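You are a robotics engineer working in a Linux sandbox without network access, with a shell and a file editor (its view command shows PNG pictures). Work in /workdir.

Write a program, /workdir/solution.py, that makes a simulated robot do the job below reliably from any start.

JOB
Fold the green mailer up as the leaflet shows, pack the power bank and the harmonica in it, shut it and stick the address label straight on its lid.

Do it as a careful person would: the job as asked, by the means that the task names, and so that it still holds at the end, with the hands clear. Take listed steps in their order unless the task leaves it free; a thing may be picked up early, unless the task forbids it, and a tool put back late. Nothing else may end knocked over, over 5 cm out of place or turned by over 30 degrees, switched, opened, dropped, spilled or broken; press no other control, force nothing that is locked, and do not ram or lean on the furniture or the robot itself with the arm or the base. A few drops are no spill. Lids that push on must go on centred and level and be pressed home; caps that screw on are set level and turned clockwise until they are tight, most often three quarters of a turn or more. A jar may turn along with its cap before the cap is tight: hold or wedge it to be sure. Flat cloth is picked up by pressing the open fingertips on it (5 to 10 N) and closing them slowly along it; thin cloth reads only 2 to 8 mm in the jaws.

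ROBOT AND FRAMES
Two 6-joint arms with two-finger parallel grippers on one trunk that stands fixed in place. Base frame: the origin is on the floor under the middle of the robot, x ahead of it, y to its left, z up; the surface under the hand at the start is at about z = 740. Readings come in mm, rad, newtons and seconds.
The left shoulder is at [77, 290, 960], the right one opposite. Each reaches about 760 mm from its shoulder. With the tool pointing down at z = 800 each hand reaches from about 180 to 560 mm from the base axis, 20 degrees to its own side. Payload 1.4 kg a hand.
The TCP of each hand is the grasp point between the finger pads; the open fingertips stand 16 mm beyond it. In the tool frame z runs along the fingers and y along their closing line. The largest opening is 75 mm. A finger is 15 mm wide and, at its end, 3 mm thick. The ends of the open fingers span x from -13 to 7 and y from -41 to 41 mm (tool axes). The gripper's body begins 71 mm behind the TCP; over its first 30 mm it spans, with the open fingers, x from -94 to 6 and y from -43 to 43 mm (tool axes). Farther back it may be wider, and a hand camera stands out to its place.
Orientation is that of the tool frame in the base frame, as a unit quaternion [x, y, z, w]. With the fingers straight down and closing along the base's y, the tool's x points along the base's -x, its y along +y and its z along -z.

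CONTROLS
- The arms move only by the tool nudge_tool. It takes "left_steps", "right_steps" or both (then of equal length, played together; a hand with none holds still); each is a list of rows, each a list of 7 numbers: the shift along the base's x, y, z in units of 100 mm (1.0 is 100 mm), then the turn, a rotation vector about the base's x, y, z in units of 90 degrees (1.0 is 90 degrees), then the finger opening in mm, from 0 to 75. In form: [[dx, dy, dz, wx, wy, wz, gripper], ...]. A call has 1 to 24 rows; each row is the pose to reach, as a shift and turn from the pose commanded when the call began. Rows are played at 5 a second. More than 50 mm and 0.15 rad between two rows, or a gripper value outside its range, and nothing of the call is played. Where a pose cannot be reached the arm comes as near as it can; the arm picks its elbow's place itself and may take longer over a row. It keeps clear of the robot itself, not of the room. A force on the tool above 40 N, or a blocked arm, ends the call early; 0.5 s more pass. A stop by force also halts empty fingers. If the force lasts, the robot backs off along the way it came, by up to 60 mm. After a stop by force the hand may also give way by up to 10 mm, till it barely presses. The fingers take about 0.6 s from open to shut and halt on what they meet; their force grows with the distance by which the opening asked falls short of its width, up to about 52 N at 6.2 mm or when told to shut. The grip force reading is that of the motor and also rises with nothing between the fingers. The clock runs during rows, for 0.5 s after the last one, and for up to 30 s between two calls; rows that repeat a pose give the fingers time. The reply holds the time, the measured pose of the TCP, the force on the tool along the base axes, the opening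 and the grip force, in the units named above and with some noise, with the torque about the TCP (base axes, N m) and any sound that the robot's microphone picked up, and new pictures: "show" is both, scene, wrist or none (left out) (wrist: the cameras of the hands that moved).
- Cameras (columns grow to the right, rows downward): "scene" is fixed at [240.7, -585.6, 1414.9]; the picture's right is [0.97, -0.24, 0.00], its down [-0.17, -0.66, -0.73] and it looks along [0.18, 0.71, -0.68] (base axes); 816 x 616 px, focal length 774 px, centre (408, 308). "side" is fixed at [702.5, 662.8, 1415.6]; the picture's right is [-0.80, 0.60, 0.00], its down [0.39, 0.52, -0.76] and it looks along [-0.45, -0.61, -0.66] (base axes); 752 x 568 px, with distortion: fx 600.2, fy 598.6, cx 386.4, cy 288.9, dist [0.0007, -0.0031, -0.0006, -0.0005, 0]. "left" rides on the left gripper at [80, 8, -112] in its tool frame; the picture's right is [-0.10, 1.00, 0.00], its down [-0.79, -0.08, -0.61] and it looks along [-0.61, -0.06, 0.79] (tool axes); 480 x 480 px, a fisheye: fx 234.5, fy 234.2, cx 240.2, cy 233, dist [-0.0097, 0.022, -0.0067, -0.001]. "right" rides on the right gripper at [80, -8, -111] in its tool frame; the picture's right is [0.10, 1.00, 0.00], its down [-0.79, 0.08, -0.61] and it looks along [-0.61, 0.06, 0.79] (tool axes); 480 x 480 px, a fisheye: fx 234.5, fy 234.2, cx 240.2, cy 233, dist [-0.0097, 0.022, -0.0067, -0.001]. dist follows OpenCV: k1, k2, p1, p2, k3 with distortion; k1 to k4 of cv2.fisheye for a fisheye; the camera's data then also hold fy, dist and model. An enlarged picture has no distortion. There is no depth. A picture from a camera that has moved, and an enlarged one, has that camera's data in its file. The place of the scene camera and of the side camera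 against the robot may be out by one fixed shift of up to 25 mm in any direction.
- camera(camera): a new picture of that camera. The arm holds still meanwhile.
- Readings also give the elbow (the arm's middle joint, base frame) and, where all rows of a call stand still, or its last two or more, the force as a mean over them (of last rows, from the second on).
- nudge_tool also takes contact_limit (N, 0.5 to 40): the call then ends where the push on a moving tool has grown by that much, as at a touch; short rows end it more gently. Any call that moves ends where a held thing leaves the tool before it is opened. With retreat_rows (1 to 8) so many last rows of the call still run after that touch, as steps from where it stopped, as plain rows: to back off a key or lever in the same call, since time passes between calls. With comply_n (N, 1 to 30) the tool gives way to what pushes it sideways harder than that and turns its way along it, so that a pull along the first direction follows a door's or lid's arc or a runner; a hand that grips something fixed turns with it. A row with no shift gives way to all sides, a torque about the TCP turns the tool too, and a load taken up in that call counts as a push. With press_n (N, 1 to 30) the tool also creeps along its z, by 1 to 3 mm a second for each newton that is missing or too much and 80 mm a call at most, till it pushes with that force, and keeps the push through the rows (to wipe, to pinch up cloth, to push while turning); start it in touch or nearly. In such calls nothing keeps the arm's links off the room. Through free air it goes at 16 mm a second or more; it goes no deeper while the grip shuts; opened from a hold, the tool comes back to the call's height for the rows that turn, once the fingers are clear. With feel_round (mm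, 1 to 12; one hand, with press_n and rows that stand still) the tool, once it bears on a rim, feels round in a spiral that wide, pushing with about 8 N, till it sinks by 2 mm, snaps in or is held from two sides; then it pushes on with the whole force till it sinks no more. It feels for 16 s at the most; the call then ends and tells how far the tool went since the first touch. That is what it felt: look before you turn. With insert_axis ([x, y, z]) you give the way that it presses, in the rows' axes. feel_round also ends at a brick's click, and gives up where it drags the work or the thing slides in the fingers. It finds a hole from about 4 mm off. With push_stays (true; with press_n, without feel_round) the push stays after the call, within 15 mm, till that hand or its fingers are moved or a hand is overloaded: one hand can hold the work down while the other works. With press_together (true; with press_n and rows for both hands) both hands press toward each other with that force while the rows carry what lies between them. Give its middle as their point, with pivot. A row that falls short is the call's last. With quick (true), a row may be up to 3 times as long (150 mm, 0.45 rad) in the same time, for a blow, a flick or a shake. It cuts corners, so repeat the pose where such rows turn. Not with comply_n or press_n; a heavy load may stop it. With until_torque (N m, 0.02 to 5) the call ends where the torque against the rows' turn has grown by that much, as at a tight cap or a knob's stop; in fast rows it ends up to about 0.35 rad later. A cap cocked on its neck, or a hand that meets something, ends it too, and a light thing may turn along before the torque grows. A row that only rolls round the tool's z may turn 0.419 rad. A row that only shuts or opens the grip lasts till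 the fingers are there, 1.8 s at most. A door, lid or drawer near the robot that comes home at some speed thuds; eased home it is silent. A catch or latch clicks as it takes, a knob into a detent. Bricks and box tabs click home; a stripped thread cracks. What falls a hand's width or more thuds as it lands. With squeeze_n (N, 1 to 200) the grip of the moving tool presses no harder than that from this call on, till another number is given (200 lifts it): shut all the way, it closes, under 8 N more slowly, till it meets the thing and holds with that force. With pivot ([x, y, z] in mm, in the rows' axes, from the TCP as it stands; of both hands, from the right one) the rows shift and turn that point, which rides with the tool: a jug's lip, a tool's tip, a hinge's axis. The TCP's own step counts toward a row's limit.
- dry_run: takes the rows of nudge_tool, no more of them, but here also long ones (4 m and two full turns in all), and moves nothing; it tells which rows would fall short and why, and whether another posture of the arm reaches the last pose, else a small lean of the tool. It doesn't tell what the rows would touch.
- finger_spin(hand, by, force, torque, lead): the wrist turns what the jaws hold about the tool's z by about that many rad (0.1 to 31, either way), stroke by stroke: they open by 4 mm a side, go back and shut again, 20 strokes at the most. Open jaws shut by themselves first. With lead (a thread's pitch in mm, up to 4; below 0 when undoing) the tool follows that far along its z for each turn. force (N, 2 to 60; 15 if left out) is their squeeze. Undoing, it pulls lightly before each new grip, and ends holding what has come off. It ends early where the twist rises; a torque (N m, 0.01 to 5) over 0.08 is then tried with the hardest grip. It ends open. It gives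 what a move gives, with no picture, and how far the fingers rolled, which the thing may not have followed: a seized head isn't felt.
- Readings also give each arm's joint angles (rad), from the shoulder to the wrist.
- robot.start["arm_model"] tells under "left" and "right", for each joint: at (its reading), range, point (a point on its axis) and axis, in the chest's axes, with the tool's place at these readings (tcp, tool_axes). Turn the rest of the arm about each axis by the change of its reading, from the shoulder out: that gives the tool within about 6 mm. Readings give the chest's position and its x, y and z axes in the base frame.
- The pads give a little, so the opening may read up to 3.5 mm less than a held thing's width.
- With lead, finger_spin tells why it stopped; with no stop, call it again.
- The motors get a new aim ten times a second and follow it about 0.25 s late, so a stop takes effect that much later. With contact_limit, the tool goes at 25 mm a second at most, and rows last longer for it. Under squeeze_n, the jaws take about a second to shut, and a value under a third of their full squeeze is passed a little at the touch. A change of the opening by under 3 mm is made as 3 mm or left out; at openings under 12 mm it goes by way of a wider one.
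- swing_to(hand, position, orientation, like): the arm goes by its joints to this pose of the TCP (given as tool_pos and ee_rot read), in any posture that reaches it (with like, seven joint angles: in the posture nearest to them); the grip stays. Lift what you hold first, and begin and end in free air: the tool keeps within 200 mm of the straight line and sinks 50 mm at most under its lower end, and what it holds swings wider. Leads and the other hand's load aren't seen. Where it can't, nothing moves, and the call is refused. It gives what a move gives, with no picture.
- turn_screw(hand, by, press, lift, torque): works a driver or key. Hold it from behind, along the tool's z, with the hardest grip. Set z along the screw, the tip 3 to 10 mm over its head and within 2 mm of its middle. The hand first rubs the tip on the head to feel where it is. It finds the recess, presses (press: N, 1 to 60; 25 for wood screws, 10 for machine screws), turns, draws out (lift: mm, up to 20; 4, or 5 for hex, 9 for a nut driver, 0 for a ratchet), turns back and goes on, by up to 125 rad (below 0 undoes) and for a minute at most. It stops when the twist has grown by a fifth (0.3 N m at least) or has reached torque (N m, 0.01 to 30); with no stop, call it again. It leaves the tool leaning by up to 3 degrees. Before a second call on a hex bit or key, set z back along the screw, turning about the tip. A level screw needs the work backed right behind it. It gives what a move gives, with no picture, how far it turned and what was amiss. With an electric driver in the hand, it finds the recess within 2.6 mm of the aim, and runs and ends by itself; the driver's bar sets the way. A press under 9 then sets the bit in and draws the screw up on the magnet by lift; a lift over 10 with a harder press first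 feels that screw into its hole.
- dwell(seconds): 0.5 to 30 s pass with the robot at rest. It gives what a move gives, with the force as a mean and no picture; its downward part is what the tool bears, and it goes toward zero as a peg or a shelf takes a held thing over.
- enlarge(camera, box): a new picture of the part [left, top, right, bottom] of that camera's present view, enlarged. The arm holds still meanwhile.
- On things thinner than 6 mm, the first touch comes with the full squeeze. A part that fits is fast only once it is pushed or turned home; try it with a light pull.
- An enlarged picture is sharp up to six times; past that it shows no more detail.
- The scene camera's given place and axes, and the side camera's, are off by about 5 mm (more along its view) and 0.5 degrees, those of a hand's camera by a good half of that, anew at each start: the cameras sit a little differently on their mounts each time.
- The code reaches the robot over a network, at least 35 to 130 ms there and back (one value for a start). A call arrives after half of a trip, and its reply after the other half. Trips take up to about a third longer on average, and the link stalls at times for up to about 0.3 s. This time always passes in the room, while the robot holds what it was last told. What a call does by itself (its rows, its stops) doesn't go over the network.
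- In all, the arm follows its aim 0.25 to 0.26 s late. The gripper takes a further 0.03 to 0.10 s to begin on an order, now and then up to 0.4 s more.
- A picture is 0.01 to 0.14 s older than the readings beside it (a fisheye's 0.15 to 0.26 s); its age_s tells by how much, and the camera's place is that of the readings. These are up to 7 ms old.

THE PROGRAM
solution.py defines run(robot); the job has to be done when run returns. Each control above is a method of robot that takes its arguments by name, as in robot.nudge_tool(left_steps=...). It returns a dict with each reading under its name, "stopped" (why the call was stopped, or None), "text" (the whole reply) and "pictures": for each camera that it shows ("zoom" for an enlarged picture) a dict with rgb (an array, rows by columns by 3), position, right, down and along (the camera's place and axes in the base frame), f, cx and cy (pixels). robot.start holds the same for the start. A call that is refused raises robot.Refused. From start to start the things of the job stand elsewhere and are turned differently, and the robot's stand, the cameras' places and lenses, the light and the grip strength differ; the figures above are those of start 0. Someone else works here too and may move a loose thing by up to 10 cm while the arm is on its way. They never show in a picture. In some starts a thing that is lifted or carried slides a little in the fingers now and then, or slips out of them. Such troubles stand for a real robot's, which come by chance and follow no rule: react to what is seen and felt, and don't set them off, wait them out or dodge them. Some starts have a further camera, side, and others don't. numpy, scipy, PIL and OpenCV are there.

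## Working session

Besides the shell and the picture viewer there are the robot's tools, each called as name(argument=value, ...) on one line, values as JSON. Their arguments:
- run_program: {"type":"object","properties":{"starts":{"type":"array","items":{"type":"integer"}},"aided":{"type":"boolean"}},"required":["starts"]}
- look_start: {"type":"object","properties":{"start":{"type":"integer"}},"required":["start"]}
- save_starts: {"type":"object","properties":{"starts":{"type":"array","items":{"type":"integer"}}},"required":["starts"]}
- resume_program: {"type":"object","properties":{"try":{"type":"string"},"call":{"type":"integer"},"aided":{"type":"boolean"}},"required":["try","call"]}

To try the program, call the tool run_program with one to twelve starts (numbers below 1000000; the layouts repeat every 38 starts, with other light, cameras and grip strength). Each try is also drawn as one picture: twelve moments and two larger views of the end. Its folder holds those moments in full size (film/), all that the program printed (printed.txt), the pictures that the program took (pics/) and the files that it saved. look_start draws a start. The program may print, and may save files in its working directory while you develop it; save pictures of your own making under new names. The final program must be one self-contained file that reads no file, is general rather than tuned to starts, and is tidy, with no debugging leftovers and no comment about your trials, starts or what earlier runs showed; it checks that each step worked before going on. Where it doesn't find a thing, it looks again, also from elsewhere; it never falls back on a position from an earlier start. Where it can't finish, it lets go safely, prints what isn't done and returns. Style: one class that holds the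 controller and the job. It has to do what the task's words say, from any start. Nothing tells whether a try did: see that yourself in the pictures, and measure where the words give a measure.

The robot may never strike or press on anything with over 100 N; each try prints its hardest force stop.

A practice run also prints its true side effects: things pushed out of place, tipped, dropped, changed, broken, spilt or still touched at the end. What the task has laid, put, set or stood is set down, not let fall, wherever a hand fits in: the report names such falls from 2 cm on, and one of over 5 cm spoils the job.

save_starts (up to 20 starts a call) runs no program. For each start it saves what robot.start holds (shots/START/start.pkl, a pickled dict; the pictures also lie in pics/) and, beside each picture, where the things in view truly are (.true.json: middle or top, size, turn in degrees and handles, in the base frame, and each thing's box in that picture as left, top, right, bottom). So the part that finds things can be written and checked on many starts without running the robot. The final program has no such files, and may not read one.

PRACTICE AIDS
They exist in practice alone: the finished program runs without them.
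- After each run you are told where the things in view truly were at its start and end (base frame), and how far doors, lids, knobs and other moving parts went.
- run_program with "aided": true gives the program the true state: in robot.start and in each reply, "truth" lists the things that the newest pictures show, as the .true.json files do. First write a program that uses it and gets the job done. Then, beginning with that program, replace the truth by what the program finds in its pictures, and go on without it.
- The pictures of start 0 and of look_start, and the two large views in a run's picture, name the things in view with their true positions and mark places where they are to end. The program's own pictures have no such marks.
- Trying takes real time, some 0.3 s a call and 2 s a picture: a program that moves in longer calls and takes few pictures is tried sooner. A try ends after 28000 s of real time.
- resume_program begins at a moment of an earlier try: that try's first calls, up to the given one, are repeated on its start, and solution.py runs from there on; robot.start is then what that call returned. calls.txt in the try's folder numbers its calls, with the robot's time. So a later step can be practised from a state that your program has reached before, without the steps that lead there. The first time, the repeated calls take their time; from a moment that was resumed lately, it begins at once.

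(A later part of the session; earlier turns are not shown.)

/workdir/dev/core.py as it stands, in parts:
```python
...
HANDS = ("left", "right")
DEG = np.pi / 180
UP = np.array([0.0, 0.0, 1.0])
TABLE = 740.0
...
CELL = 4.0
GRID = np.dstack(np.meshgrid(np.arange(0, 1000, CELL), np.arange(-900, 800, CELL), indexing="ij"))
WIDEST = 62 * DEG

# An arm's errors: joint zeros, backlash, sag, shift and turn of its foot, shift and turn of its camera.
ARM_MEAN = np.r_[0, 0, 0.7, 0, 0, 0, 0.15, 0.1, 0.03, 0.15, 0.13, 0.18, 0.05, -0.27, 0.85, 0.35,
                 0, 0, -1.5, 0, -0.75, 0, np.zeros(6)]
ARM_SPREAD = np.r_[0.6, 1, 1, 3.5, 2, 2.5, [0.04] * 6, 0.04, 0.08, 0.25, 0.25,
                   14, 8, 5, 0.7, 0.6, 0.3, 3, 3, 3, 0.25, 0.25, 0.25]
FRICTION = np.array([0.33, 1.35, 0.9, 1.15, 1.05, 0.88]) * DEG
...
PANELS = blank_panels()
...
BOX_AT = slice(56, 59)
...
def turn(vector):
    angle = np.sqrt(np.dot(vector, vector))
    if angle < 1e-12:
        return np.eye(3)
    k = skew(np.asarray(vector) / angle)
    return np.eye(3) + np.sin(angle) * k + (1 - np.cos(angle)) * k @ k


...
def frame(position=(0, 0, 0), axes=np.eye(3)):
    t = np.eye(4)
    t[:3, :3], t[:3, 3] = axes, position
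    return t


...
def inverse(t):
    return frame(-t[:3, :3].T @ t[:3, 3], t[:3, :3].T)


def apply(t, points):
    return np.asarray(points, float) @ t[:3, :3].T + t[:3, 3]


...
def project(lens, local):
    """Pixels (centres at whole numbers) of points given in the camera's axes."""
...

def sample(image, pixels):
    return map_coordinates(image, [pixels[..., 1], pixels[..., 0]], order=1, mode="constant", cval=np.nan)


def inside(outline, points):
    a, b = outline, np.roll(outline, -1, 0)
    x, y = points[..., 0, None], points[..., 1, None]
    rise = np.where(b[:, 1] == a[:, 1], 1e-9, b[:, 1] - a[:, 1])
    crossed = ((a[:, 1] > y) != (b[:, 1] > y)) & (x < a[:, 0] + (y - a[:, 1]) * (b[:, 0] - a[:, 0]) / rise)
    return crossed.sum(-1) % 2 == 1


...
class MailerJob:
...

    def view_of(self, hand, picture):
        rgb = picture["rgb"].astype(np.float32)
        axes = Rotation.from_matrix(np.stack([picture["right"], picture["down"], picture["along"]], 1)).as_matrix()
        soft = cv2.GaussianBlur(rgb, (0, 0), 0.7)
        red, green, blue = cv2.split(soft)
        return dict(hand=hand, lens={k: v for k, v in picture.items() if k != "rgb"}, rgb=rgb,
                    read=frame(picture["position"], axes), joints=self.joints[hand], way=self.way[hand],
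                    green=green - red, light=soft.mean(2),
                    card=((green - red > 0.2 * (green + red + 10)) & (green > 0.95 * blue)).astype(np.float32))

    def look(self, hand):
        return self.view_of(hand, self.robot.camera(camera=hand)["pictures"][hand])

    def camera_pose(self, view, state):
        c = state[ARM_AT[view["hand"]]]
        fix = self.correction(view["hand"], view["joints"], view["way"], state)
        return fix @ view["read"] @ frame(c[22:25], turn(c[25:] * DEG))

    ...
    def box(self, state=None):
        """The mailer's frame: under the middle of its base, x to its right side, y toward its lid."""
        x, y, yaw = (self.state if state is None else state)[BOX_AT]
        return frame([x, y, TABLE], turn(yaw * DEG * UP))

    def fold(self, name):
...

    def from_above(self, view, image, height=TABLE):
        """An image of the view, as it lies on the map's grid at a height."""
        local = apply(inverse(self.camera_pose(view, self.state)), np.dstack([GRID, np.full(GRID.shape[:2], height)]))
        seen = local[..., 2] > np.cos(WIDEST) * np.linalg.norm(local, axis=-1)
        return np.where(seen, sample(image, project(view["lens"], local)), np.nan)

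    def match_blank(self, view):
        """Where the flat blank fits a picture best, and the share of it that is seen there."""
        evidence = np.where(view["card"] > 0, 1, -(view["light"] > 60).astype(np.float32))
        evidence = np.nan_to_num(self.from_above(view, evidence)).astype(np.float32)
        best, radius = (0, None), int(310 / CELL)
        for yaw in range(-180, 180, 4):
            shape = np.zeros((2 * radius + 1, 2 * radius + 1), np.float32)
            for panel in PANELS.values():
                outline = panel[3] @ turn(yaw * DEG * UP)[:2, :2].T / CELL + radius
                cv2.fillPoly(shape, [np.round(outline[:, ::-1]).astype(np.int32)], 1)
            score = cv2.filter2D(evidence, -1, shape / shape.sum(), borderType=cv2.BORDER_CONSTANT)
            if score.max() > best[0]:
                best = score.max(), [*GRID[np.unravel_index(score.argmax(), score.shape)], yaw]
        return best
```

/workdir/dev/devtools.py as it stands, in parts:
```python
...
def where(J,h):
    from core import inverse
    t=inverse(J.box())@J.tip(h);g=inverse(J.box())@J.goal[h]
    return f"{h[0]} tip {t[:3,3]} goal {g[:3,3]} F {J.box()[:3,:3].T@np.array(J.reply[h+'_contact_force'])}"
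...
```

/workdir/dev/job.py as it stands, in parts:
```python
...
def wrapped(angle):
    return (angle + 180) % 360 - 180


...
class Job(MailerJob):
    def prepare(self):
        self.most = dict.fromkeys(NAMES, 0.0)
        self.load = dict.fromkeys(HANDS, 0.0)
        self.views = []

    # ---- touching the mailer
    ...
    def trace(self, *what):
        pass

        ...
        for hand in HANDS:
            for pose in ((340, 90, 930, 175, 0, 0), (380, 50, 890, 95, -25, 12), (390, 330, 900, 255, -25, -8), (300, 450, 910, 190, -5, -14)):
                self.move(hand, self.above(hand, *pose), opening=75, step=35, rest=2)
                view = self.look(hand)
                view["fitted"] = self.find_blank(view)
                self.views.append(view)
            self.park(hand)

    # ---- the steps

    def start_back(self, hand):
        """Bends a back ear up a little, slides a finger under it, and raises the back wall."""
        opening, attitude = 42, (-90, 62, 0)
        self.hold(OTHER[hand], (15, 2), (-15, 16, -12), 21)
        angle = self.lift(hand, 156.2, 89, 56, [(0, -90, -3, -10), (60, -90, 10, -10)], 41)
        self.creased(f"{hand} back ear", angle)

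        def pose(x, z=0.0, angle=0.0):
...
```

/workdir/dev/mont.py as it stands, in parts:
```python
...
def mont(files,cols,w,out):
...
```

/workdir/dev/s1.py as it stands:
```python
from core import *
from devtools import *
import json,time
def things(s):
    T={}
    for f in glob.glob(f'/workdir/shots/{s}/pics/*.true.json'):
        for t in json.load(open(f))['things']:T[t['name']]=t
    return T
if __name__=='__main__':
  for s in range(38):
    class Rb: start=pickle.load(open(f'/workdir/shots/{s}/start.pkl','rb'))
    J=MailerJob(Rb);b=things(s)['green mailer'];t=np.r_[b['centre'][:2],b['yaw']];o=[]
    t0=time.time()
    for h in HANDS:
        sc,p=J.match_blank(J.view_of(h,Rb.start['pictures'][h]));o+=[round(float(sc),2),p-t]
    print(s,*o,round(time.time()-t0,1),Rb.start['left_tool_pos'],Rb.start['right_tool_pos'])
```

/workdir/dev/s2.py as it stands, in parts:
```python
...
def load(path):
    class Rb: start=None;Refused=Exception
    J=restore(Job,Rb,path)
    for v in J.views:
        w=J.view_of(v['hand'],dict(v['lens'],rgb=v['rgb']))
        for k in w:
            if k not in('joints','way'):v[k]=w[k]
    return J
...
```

```bash
cd /workdir; cat > dev/s4.py <<'E'
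from s2 import *
import sys
s=int(sys.argv[1])
J=load(f'/workdir/runs/062_start{s}/ck_survey.pkl')
mont([v['rgb'].astype(np.uint8)[...,::-1].copy() for v in J.views],4,400,'/workdir/view/a.png')
E
cd dev; cat mont.py; python3 s4.py 13; python3 -c "
from s1 import *
for k,v in things(13).items():
  if 'pivot' not in v: print(k,{a:b for a,b in v.items() if a not in('box','name')})"
```

```text
import sys,cv2,numpy as np
def mont(files,cols,w,out):
    ims=[]
    for f in files:
        im=cv2.imread(f) if isinstance(f,str) else f
        h=int(round(im.shape[0]*w/im.shape[1]))
        im=cv2.resize(im,(w,h),interpolation=cv2.INTER_AREA if w<im.shape[1] else cv2.INTER_CUBIC)
        if isinstance(f,str): cv2.putText(im,'/'.join(f.split('/')[-3::2]),(3,14),0,0.45,(0,255,255),1)
        ims.append(im)
    H=max(i.shape[0] for i in ims)
    rows=(len(ims)+cols-1)//cols
    M=np.zeros((rows*H,cols*w,3),np.uint8)
    for k,i in enumerate(ims):
        M[(k//cols)*H:(k//cols)*H+i.shape[0],(k%cols)*w:(k%cols+1)*w]=i
    cv2.imwrite(out,M)
if __name__=='__main__':
    mont(sys.argv[4:],int(sys.argv[2]),int(sys.argv[3]),sys.argv[1])
green mailer {'centre': [254.0, -54.0, 741.0], 'size': [206.0, 118.0, 3.0], 'yaw': -103.0, 'tilt': 0, 'foot_top_z': [740.0, 743.0]}
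power bank {'centre': [398.0, 293.0, 749.0], 'size': [88.0, 46.0, 18.0], 'yaw': -87.0, 'tilt': 0, 'foot_top_z': [740.0, 758.0]}
green mailer inside {'top': [257.0, -55.0, 743.0], 'size': [162.0, 91.0], 'yaw': -103.0}
harmonica {'centre': [229.0, 221.0, 749.0], 'size': [102.0, 28.0, 18.0], 'yaw': -140.0, 'tilt': 0, 'foot_top_z': [740.0, 758.0]}
address label {'centre': [366.0, -397.0, 815.0], 'size': [56.0, 84.0, 0.0], 'yaw': -73.0, 'tilt': 0, 'foot_top_z': [814.0, 816.0]}
```

View /workdir/view/a.png

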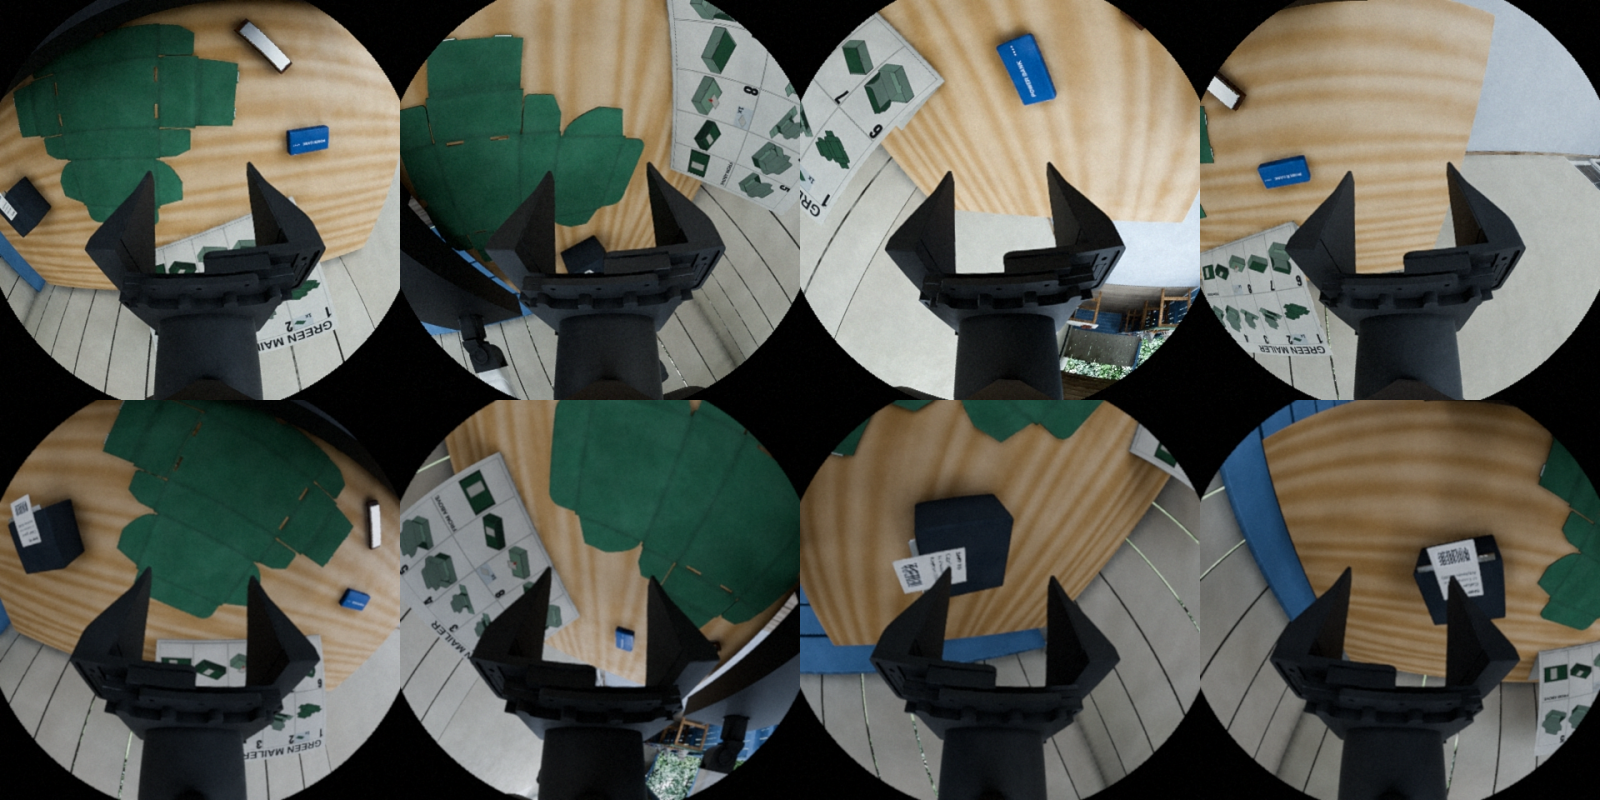

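```bash
cd /workdir/dev; cat > s5.py <<'E'
from s2 import *
rows=[]
for name in('harmonica','address label'):
  for s in (0,4,13,18,24,31,32,33):
    J=load(f'/workdir/runs/062_start{s}/ck_survey.pkl');T=things(s)
    t=T.get(name,dict(centre=[65,-614,815]))
    c=[]
    for v in J.views:
        loc=apply(inverse(J.camera_pose(v,J.state)),t['centre']);u=project(v['lens'],loc);d=np.linalg.norm(loc)
        if loc[2]>0.45*d and v['hand']==('left' if name=='harmonica' else 'right'):
            w=int(85*235/d);c.append((d,cv2.resize(cv2.getRectSubPix(v['rgb'],(2*w,2*w),(float(u[0]),float(u[1]))),(130,130),interpolation=cv2.INTER_CUBIC).clip(0,255).astype(np.uint8)[...,::-1]))
    c.sort(key=lambda a:a[0]);c=[a[1] for a in c][:3]
    rows+=c+[np.zeros((130,130,3),np.uint8)]*(3-len(c))
mont(rows,12,130,'/workdir/view/a.png')
E
python3 s5.py
```

```text
(no output)
```

View /workdir/view/a.png

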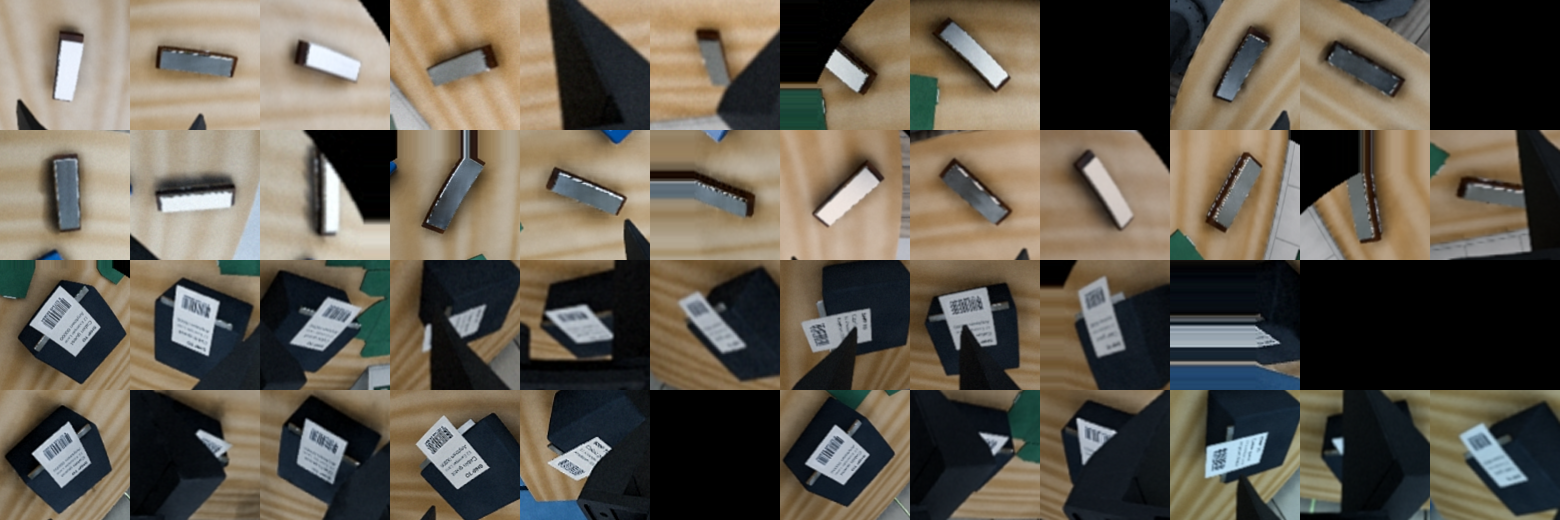

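```bash
cd /workdir/dev; cat > s6.py <<'E'
from s2 import *
for s in (0,4,13,18,24,31,32,33):
    J=load(f'/workdir/runs/062_start{s}/ck_survey.pkl')
    loc=apply(inverse(J.box()),np.dstack([GRID,0*GRID[...,0]]))[...,:2]
    blank=np.zeros(GRID.shape[:2],np.uint8)
    for p in PANELS.values():blank|=inside(p[3],loc)
    d=cv2.distanceTransform(1-blank,cv2.DIST_L2,3)*CELL;ring=(d>8)&(d<50);core_=cv2.erode(blank,np.ones((5,5)))>0
    o=[]
    for h in HANDS:
      a=[];c=[]
      for v in J.views:
        if v['hand']!=h:continue
        r,g,b=cv2.split(cv2.GaussianBlur(v['rgb'],(0,0),1)+4)
        U,M,L,C=[J.from_above(v,x) for x in(np.log(r/b),np.log(g*g/r/b)/2,v['light'],v['card'])]
        k=ring&(L>55)&(C<.1);a.append(np.c_[U[k],M[k],L[k]]);k=core_&(C>.9);c.append(np.c_[U[k],M[k],L[k]])
      w=np.concatenate(a);c=np.concatenate(c)
      print(s,h[0],np.percentile(w[:,0],[2,10,25,50,75,98])*100,np.median(w[:,1])*100,np.percentile(w[:,2],[2,50,98]),'card',np.median(c,0)*[100,100,1],'views',np.array([np.median(x[:,0])*100 for x in a if len(x)>50]))
E
python3 s6.py
```

```text
0 l [-13.7  18.0  23.6  33.9  44.9  70.7] 4.414957 [ 62.3 139.2 178.3] card [-76.3  51.8  71.2] views [37.1 36.6 27.6 25.9]
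0 r [-11.6  16.2  25.7  35.1  45.8  69.8] 4.937136 [ 61.3 121.6 175.5] card [-76.0  54.1  60.5] views [33.8 35.1 37.8 34.3]
4 l [-100.0  -22.1   32.5   44.0   54.1   71.3] 5.652281 [ 57.6 133.0 169.7] card [-53.1  50.0  61.8] views [44.2 43.6 44.2]
4 r [-3.4 11.5 31.8 42.3 53.1 71.1] 5.5587473 [ 58.2 117.9 148.1] card [-59.9  51.7  56.1] views [42.3 38.8 47.7 39.7]
13 l [-56.3  28.2  34.9  47.3  57.5  74.6] 7.6571546 [ 58.2 128.3 168.6] card [-61.9  55.8  51.3] views [49.8 45.5 42.7]
13 r [21.5 30.9 38.7 49.2 57.2 70.8] 6.226557 [ 66.1 110.3 138.7] card [-65.8  54.5  47.8] views [46.6 45.1 53.8 52.2]
18 l [ 8.1 23.7 28.3 36.4 43.8 58.6] 5.9381747 [ 69.1 124.4 156.1] card [-80.6  57.4  51.5] views [38.2 34.8]
18 r [16.3 20.8 26.2 35.0 45.0 60.7] 5.139543 [ 68.0 114.4 147.4] card [-84.9  57.4  49.7] views [33.9 41.3 39.1 30.5]
24 l [-25.6  14.3  19.4  26.2  35.2  54.4] 4.872623 [ 63.7 141.4 175.1] card [-81.5  56.1  62.5] views [25.6 26.9 23.6 28.4]
24 r [-40.7  -4.7  15.7  23.9  34.8  51.6] 3.4199855 [ 61.1 135.7 184.5] card [-85.1  57.2  50.6] views [24.5 21.2 28.9]
31 l [-101.1   21.1   26.4   34.2   44.6   61.8] 5.7808623 [ 60.1 136.6 170.2] card [-79.7  56.5  53.6] views [35.9 33.6 31.4]
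31 r [22.3 29.0 34.1 42.7 51.5 65.4] 5.9067874 [ 72.6 128.6 159.1] card [-74.3  55.8  57.0] views [43.2 37.9 43.5 45.7]
32 l [24.8 33.8 39.5 47.1 54.4 77.4] 4.7846594 [ 74.9 123.1 165.1] card [-63.1  53.2  58.3] views [50.6 49.2 42.2 43.9]
32 r [-1.7 19.3 26.5 32.9 41.0 59.7] 4.284908 [ 80.0 126.7 172.4] card [-78.1  54.2  57.5] views [33.3 31.7 35.8 33.0]
33 l [ 1.4 33.7 40.3 51.2 61.4 76.4] 6.692437 [ 63.7 113.5 150.8] card [-64.7  56.5  42.9] views [53.2 50.3 47.3]
33 r [ 3.2 13.3 20.2 29.6 38.8 51.3] 11.576644 [ 64.6 134.5 175.4] card [-87.4  60.2  59.3] views [26.4 26.6 30.2 35.1]
```

```bash
cd /workdir/dev; python3 - <<'E'
s=open('core.py').read()
a=s.index('    def view_of(');b=s.index('    def look(')
s=s[:a]+'''    def view_of(self, hand, picture):
        rgb = picture["rgb"].astype(np.float32)
        axes = Rotation.from_matrix(np.stack([picture["right"], picture["down"], picture["along"]], 1)).as_matrix()
        soft = cv2.GaussianBlur(rgb, (0, 0), 0.7)
        red, green, blue = cv2.split(soft)
        card, light = (green - red > 0.2 * (green + red + 10)) & (green > 0.95 * blue), soft.mean(2)
        parts = cv2.connectedComponents(cv2.morphologyEx(np.uint8((light < 62) & ~card), cv2.MORPH_OPEN, disc(2)))[1]
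        masked = cv2.dilate(np.uint8((parts == parts[-1, 0]) | (parts == parts[0, 0])), disc(3))
        return dict(hand=hand, lens={k: v for k, v in picture.items() if k != "rgb"}, rgb=picture["rgb"],
                    read=frame(picture["position"], axes), joints=self.joints[hand], way=self.way[hand],
                    green=green - red, light=light, card=np.float32(card), masked=masked > 0,
                    warmth=np.log((red + 4) / (blue + 4)), tint=np.log((green + 4) / np.sqrt((red + 4) * (blue + 4))))

'''+s[b:]
a=s.index('    def from_above(')
s=s[:a]+'''    def from_above(self, view, image, height=TABLE):
        """An image of the view, as it lies on the map's grid at a height."""
        local = apply(inverse(self.camera_pose(view, self.state)), np.dstack([GRID, np.full(GRID.shape[:2], height)]))
        seen = local[..., 2] > np.cos(WIDEST) * np.linalg.norm(local, axis=-1)
        return np.where(seen, sample(np.float32(image), project(view["lens"], local)), np.nan)

    def evidence(self, views, kind, height):
        """How much the views agree, for each cell at a height, that it has a kind of colour (from -1 to 1)."""
        maps = np.array([self.from_above(view, np.where(view["masked"], np.nan, 2 * self.colour(view, kind) - 1), height)
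                         for view in views])
        return np.nansum(maps, 0) / (np.isfinite(maps).sum(0) + 0.3)

    def learn_table(self, views):
        """Takes the table's colour, as one camera shows it, from a ring round the flat blank."""
        gap = distance_from(drawn([apply(self.box()[[0, 1, 3]][:, [0, 1, 3]], panel[3]) for panel in PANELS.values()]))
        colours = np.array([[self.from_above(view, view[key])[(gap > 8) & (gap < 50)] for view in views]
                            for key in ("warmth", "tint", "light")]).reshape(3, -1)
        return np.median(colours[:, colours[2] > 62], 1)

    def colour(self, view, kind):
        """How far each pixel has a kind of colour, from 0 to 1."""
        def within(values, low, high, blur):
            return np.clip(np.minimum(values - low, high - values) / blur + 0.5, 0, 1)

        warmth, tint, light = self.table_colour[view["hand"]]
        warmth, light = view["warmth"] - warmth, view["light"] / light
        tint = view["tint"] - tint - 0.15 * np.maximum(warmth, -0.45)
        table = within(warmth, -0.24, 0.6, 0.08) * within(tint, -0.08, 0.08, 0.03) * within(light, 0.42, 9, 0.15)
        return {"table": lambda: table,
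                "card": lambda: view["card"],
                "thing": lambda: 1 - np.maximum(table, view["card"]),
                "blue": lambda: within(warmth, -9, -1.5, 0.4) * (1 - view["card"]) * within(light, 0.3, 9, 0.1),
                "white": lambda: within(warmth, -0.9, -0.25, 0.1) * within(light, 0.6, 9, 0.5) * (1 - view["card"]),
                "dark": lambda: within(light, -9, 0.55, 0.15) * (1 - view["card"])}[kind]()

    def match_blank(self, view):
        """Where the flat blank fits a picture best, and the share of it that is seen there."""
        evidence = np.nan_to_num(self.from_above(view, np.where(view["card"] > 0, 1, -1.0 * (view["light"] > 60))))
        return best_place([(evidence, [panel[3] for panel in PANELS.values()], [])], range(-180, 180, 4))
'''
s=s.replace('''def sample(image, pixels):''','''def disc(radius):
    return cv2.getStructuringElement(cv2.MORPH_ELLIPSE, (2 * radius + 1, 2 * radius + 1))


def rectangle(left, right, near, far):
    return np.array([(left, near), (right, near), (right, far), (left, far)], float)


def laid(outline, place):
    """An outline, turned and shifted to a place (x, y, degrees)."""
    return outline @ turn(place[2] * DEG * UP)[:2, :2].T + place[:2]


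def drawn(outlines, origin=GRID[0, 0], shape=GRID.shape[:2]):
    """The cells of the map that some outlines cover."""
    cells = np.zeros(shape, np.uint8)
    for outline in outlines:
        cv2.fillPoly(cells, [np.round((outline - origin)[:, ::-1] / CELL).astype(np.int32)], 1)
    return cells


def distance_from(cells):
    return cv2.distanceTransform(np.uint8(cells == 0), cv2.DIST_L2, 5) * CELL


def best_place(layers, yaws, allowed=True):
    """The score and place at which a pattern fits best. Each layer is (map, outlines it fills, outlines left out)."""
    best, radius = (-1, None), int(max(np.linalg.norm(np.vstack(layer[1]), axis=1).max() for layer in layers) / CELL) + 2
    for yaw in yaws:
        scores = []
        for evidence, *outlines in layers:
            filled, left_out = (drawn([laid(outline, (0, 0, yaw)) for outline in part], -radius * CELL, (2 * radius + 1,) * 2)
                                for part in outlines)
            pattern = np.float32(filled > left_out)
            scores.append(cv2.filter2D(np.float32(evidence), -1, pattern / pattern.sum(), borderType=cv2.BORDER_CONSTANT))
        score = np.where(allowed, (np.mean(scores, 0) + np.min(scores, 0)) / 2, -1)
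        if score.max() > best[0]:
            best = score.max(), np.r_[GRID[np.unravel_index(score.argmax(), score.shape)], yaw]
    return best


def sample(image, pixels):''')
s=s.replace('[apply(self.box()[[0, 1, 3]][:, [0, 1, 3]], panel[3]) for panel in PANELS.values()]','[laid(panel[3], self.state[BOX_AT]) for panel in PANELS.values()]')
open('core.py','w').write(s)
E
cat > s7.py <<'E'
from s2 import *
ims=[]
for s in (0,4,13,18,24,31,32,33):
    J=load(f'/workdir/runs/062_start{s}/ck_survey.pkl')
    J.table_colour={h:J.learn_table([v for v in J.views if v['hand']==h]) for h in HANDS}
    t=J.evidence(J.views,'table',TABLE);w=J.evidence(J.views,'white',TABLE);c=J.evidence(J.views,'card',TABLE)
    im=(np.dstack([w,c,t]).clip(-1,1)*127+127).astype(np.uint8)[::-1,::-1].copy()
    cv2.putText(im,str(s),(3,14),0,0.5,(255,255,255),1)
    ims.append(im)
mont(ims,3,520,'/workdir/view/a.png')
E
python3 s7.py
```

```text
(no output)
```

View /workdir/view/a.png

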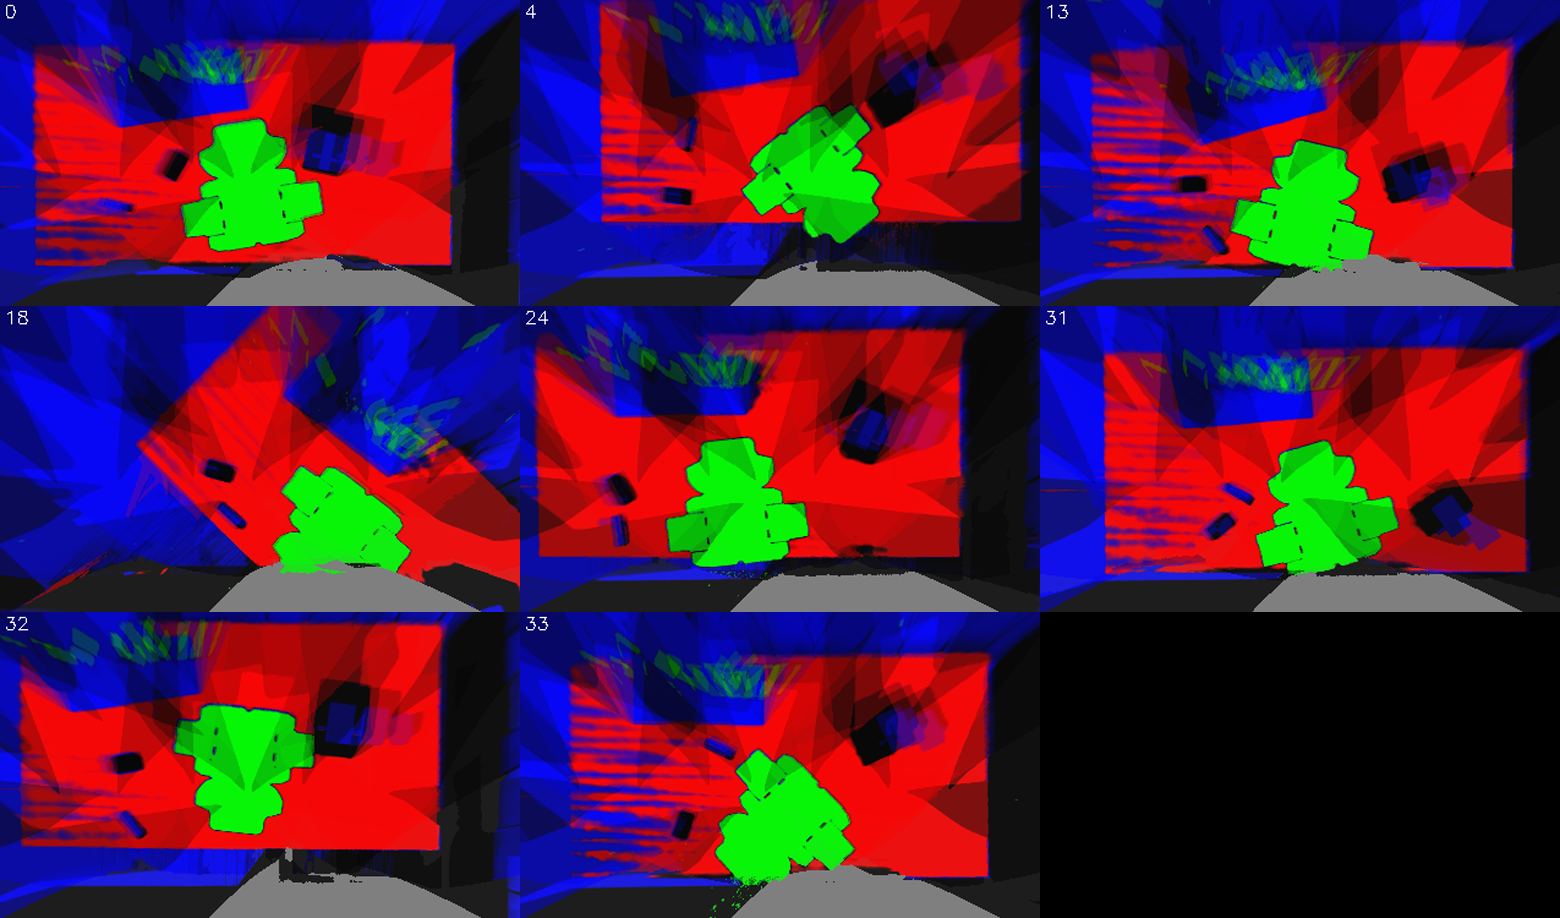

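```bash
cd /workdir/dev; python3 - <<'E'
s=open('core.py').read()
s=s.replace('''        table = within(warmth, -0.24, 0.6, 0.08) * within(tint, -0.08, 0.08, 0.03) * within(light, 0.42, 9, 0.15)
        return {"table": lambda: table,
                "card": lambda: view["card"],
                "thing": lambda: 1 - np.maximum(table, view["card"]),
''','''        return {"table": lambda: within(warmth, -0.26, 0.6, 0.08) * within(tint, -0.08, 0.08, 0.03) * within(light, 0.42, 9, 0.15),
                "edge": lambda: cv2.dilate(within(np.hypot(*np.gradient(np.log(light + 0.1))), 0.085, 9, 0.06), disc(3)),
''')
s=s.replace('''def sample(image, pixels):''','''def placed(place, height=TABLE):
    return frame([*place[:2], height], turn(place[2] * DEG * UP))


def sample(image, pixels):''')
s=s.replace('''        x, y, yaw = (self.state if state is None else state)[BOX_AT]
        return frame([x, y, TABLE], turn(yaw * DEG * UP))
''','''        return placed((self.state if state is None else state)[BOX_AT])
''')
s=s.replace('''WIDEST = 62 * DEG
''','''WIDEST = 62 * DEG

# Half length, half width, and the heights of foot and top.
THINGS = {"power bank": (44, 23, TABLE, TABLE + 18), "harmonica": (51, 14, TABLE, TABLE + 18),
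          "label": (28, 42, TABLE + 75, TABLE + 75)}
ITEMS = ("power bank", "harmonica")
''')
s+='''
    def outline(self, name, margin=0.0):
        a, b = np.add(THINGS[name][:2], margin)
        return rectangle(-a, a, -b, b)

    def match_thing(self, name, views, allowed):
        """Where a thing fits some pictures best, and how well."""
        inner, outer, top = self.outline(name, -2), self.outline(name, 4), THINGS[name][3]
        if name == "label":
            layers = [(self.evidence(views, "white", top), [inner], []),
                      (self.evidence(views, "dark", top), [rectangle(-54, 54, 0, 90)], [outer])]
            return best_place(layers, range(-180, 180, 5), allowed)
        evidence = self.evidence(views, "blue" if name == "power bank" else "edge", top - 3)
        layers = [(evidence, [inner], []), (-evidence, [self.outline(name, 36)], [self.outline(name, 22)])]
        return best_place(layers, range(0, 180, 6), allowed)

    def fit_thing(self, name, view, place, reach=9.0):
        """Fits a thing's outline to a picture. Returns its place and the contrast along its weakest side."""
        a, b, foot, top = THINGS[name]
        camera = self.camera_pose(view, self.state)
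        eye = apply(inverse(placed(place)), camera[:3, 3])
        sides = []
        for way, out, half in (((1, 0), a, b), ((-1, 0), a, b), ((0, 1), b, a), ((0, -1), b, a)):
            across = np.linspace(4 - half, half - 4, 12)[:, None] * [-way[1], way[0]]
            sides.append([np.c_[across + np.multiply(way, out + step), np.full(12, foot if eye[:2] @ way > out else top)]
                          for step in (-1.6, 1.6)])
        sides = np.array(sides)
        images = {"label": lambda: [np.log(view["light"] + 30), -2 * abs(view["warmth"] - self.table_colour[view["hand"]][0] + 0.45)],
                  "power bank": lambda: [-view["warmth"] / 2],
                  "harmonica": lambda: [-np.log(view["light"] + 10), -2 * view["warmth"], 2 * np.log(view["light"] + 10) - 0]}[name]()
        steps = np.stack(np.meshgrid(*[np.linspace(-1, 1, 11)] * 3), -1).reshape(-1, 3)
        for size in (reach, reach / 3, 0.8):
            places = place + steps * size
            c, s = (f(places[:, 2] * DEG)[:, None, None, None] for f in (np.cos, np.sin))
            x, y = (places[:, k, None, None, None] for k in (0, 1))
            points = np.stack([x + c * sides[..., 0] - s * sides[..., 1], y + s * sides[..., 0] + c * sides[..., 1],
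                               0 * x + sides[..., 2]], -1)
            pixels = project(view["lens"], apply(inverse(camera), points))
            contrast = np.max([-np.diff(sample(image, pixels), axis=2)[:, :, 0] for image in images], 0)
            contrast = np.tanh(np.nan_to_num(contrast)).mean(2)
            best = contrast.sum(1).argmax()
            place = places[best]
        return place, contrast[best].min()
'''
open('core.py','w').write(s)
s=open('job.py').read()
s=s.replace('''    # ---- the steps
''','''    def chart(self):
        """Finds the table's top, the leaflet, the label on its feeder and the things to pack in the pictures so far."""
        self.table_colour = {hand: self.learn_table([view for view in self.views if view["hand"] == hand]) for hand in HANDS}
        table, white = (self.evidence(self.views, kind, TABLE) for kind in ("table", "white"))
        blank = drawn([laid(panel[3], self.state[BOX_AT]) for panel in PANELS.values()])
        parts = cv2.connectedComponents(cv2.morphologyEx(np.uint8(table > 0), cv2.MORPH_OPEN, disc(2)))[1]
        cells = np.isin(parts, parts[(distance_from(blank) < 40) & (parts > 0)])
        self.table = distance_from(1 - drawn([cv2.convexHull(np.float32(GRID[cells]))[:, 0]]))
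        front, face = rectangle(-215, 215, -24, -4), rectangle(-210, 210, 4, 36)
        ends = [rectangle(x, x + 30, -12, 10) for x in (-250, 220)]
        score, self.leaflet = best_place([(table, [front], []), (white, [face], []), (table, ends, [])], range(-180, 1, 2),
                                         (self.table > 40) & (distance_from(blank) > 10))
        self.trace("leaflet", None, score)
        self.clear = (self.table > 0) & (distance_from(blank + drawn([laid(rectangle(-230, 230, 0, 400), self.leaflet)])) > 8)
        for name in ("label", *ITEMS):
            if not self.spot(name, self.views):
                self.search(name)

    def spot(self, name, views, near=None):
        """Seeks a thing in some pictures, and tells whether it is found."""
        others = [laid(rectangle(-70, 70, -45, 110) if other == "label" else self.outline(other, 8), place)
                  for other, place in self.places.items() if other != name]
        score, place = self.match_thing(name, views, self.clear & (drawn(others) == 0))
        self.trace(name, None, score)
        if score > 0.3:
            self.places[name] = place
        return score > 0.3

    # ---- the steps
''').replace('''        self.views = []
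''','''        self.views, self.places = [], {}
''')
open('job.py','w').write(s)
E
cat > s7.py <<'E'
from s2 import *
import time
for s in (0,4,13,18,24,31,32,33):
    J=load(f'/workdir/runs/062_start{s}/ck_survey.pkl');J.places={};sc=[];J.trace=lambda t,h,v:sc.append(round(float(v),2));J.search=lambda n:print('SEARCH',n)
    t0=time.time();J.chart();T=things(s);T['label']=T.get('address label',dict(centre=[65,-614],yaw=-162))
    print(s,sc,J.leaflet,round(time.time()-t0))
    for n,p in J.places.items():
        t=np.r_[T[n]['centre'][:2],T[n]['yaw']];e=lambda p:np.r_[(p-t)[:2],(p[2]-t[2]+90)%180-90 if n!='label' else wrapped(p[2]-t[2])]
        o=[]
        for v in J.views:
            loc=apply(inverse(J.camera_pose(v,J.state)),[*p[:2],THINGS[n][3]]);d=np.linalg.norm(loc)
            if d<420 and loc[2]>0.6*d and not v['masked'][tuple(project(v['lens'],loc).astype(int)[::-1])]:
                q,c=J.fit_thing(n,v,p);o+=[int(d),e(q),int(c*100)]
        print('   ',n[:3],e(p),'|',*o)
E
python3 s7.py
```

```text
0 [0.48, 0.87, 0.6, 0.52] [612.0 192.0 -80.0] 4
    lab [ 1.0 -4.0  2.0] | 331 [-5.4 -2.2 -0.4] -1 218 [3.8 3.4 0.0] -3 354 [0.6 2.6 1.2] 0
    pow [-5.0  4.0 -1.0] | 376 [0.8 9.2 0.2] 2 269 [1.6 4.0 1.0] 14 410 [-1.0 -4.8 -2.2] 3
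    har [  226.0 -1058.0   -77.0] |
SEARCH power bank
4 [0.18, 0.76, 0.11, 0.6] [748.0 -20.0 -70.0] 4
    lab [ 6.0 -7.0  4.0] | 399 [-1.2 -6.0 -1.2] 0
    har [-190.0   40.0   88.0] | 359 [-192.7   33.6  -88.6] 5 238 [-191.2   48.4  -83.9] 2 336 [-199.3   31.6  -86.5] 1
13 [0.64, 0.82, 0.52, 0.59] [580.0  64.0 -74.0] 4
    lab [-6.0 -7.0 -2.0] | 245 [-5.0 -9.4 -0.2] 0 257 [-8.4 -7.4  1.0] 4
    pow [-10.0  -1.0  -3.0] | 385 [-7.4  6.0  0.2] 4 249 [-2.4 -2.0  1.1] 36 343 [-1.6 -6.2  1.2] 5
    har [  -1.0 -949.0  -40.0] | 411 [   1.6 -936.4  -49.9] 1
SEARCH label
SEARCH power bank
18 [0.36, 0.2, 0.21, 0.6] [ 576.0 -296.0 -128.0] 4
    har [151.0  32.0  19.0] | 358 [145.4  27.4  25.2] 22 272 [145.6  28.1  28.7] 12 401 [142.9  44.8  20.6] 1 347 [150.0  26.0  24.8] 5
SEARCH power bank
24 [0.32, 0.84, 0.18, 0.57] [640.0 276.0 -90.0] 4
    lab [  5.0 -10.0   0.0] | 403 [-3.4 -6.2  0.0] 2 274 [ 1.0 -2.8  0.4] 4
    har [141.0 -37.0  29.0] | 312 [130.7 -29.0  26.2] 2 332 [132.2 -28.3  41.2] 1
SEARCH power bank
31 [0.5, 0.36, 0.17, 0.66] [612.0 116.0 -84.0] 4
    lab [-2.0 -9.0  5.0] | 330 [ -1.4 -11.8  -1.0] 8 247 [ 0.1 -5.0  0.1] 5
    har [ 219.0 -131.0   37.0] | 383 [ 217.5 -120.5   29.2] 3 394 [ 217.5 -121.1   30.7] 2
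32 [0.33, 0.68, 0.31, 0.63] [700.0 360.0 -82.0] 4
    lab [ -5.0 -14.0   8.0] | 418 [-8.3 -9.5 -0.1] 5 285 [-6.4 -6.0  0.0] -2
    pow [-5.0 -1.0  1.0] | 318 [ 6.0  5.3 -0.5] 1 389 [ 7.8  1.2 -7.6] 0
    har [ 158.0 -976.0  -39.0] |
SEARCH power bank
33 [0.38, 0.55, 0.2, 0.59] [632.0 212.0 -90.0] 4
    lab [ 4.0 -6.0 -1.0] | 311 [ 2.5  0.8 -0.5] 20 381 [-1.1 -5.0 -1.9] 4
    har [ -23.0 -442.0  -35.0] | 317 [ -33.0 -431.4  -38.6] 3
```

```bash
cd /workdir/dev; cat > s8.py <<'E'
from s2 import *
ims=[]
for s in (0,4,13,18,24,31,32,33):
    J=load(f'/workdir/runs/062_start{s}/ck_survey.pkl');J.places={}
    J.table_colour={h:J.learn_table([v for v in J.views if v['hand']==h]) for h in HANDS}
    T=things(s);T['label']=T.get('address label',dict(centre=[65,-614],yaw=-162))
    for n in THINGS:
        p=np.r_[T[n]['centre'][:2],T[n]['yaw']];c=[]
        for v in J.views:
            back=inverse(J.camera_pose(v,J.state));loc=apply(back,[*p[:2],THINGS[n][3]]);d=np.linalg.norm(loc);u=project(v['lens'],loc)
            if loc[2]>0.6*d and not v['masked'][tuple(u.astype(int)[::-1])]:c.append((d,v,back,u))
        if not c: ims.append(np.zeros((200,200,3),np.uint8));continue
        d,v,back,u=min(c,key=lambda a:a[0]);q,k=J.fit_thing(n,v,p,12);w=int(75*235/d);u=np.round(u)
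        im=cv2.resize(cv2.getRectSubPix(v['rgb'],(2*w+1,2*w+1),(float(u[0]),float(u[1]))),(250,250),interpolation=cv2.INTER_CUBIC)[...,::-1].copy()
        for z in THINGS[n][2:]:
            P=(project(v['lens'],apply(back,np.c_[laid(J.outline(n),q),[z]*4]))-u+w+.5)*250/(2*w+1)-.5
            cv2.polylines(im,[np.int32(P*16)],True,(0,255,0),1,cv2.LINE_AA,4)
        x,y=u.astype(int)
        cv2.putText(im,f"{s} {k:.2f} w{v['warmth'][y,x]-J.table_colour[v['hand']][0]:.1f}",(3,14),0,0.5,(0,255,255),1);ims.append(im)
mont(ims,6,250,'/workdir/view/a.png')
E
python3 s8.py
```

```text
(no output)
```

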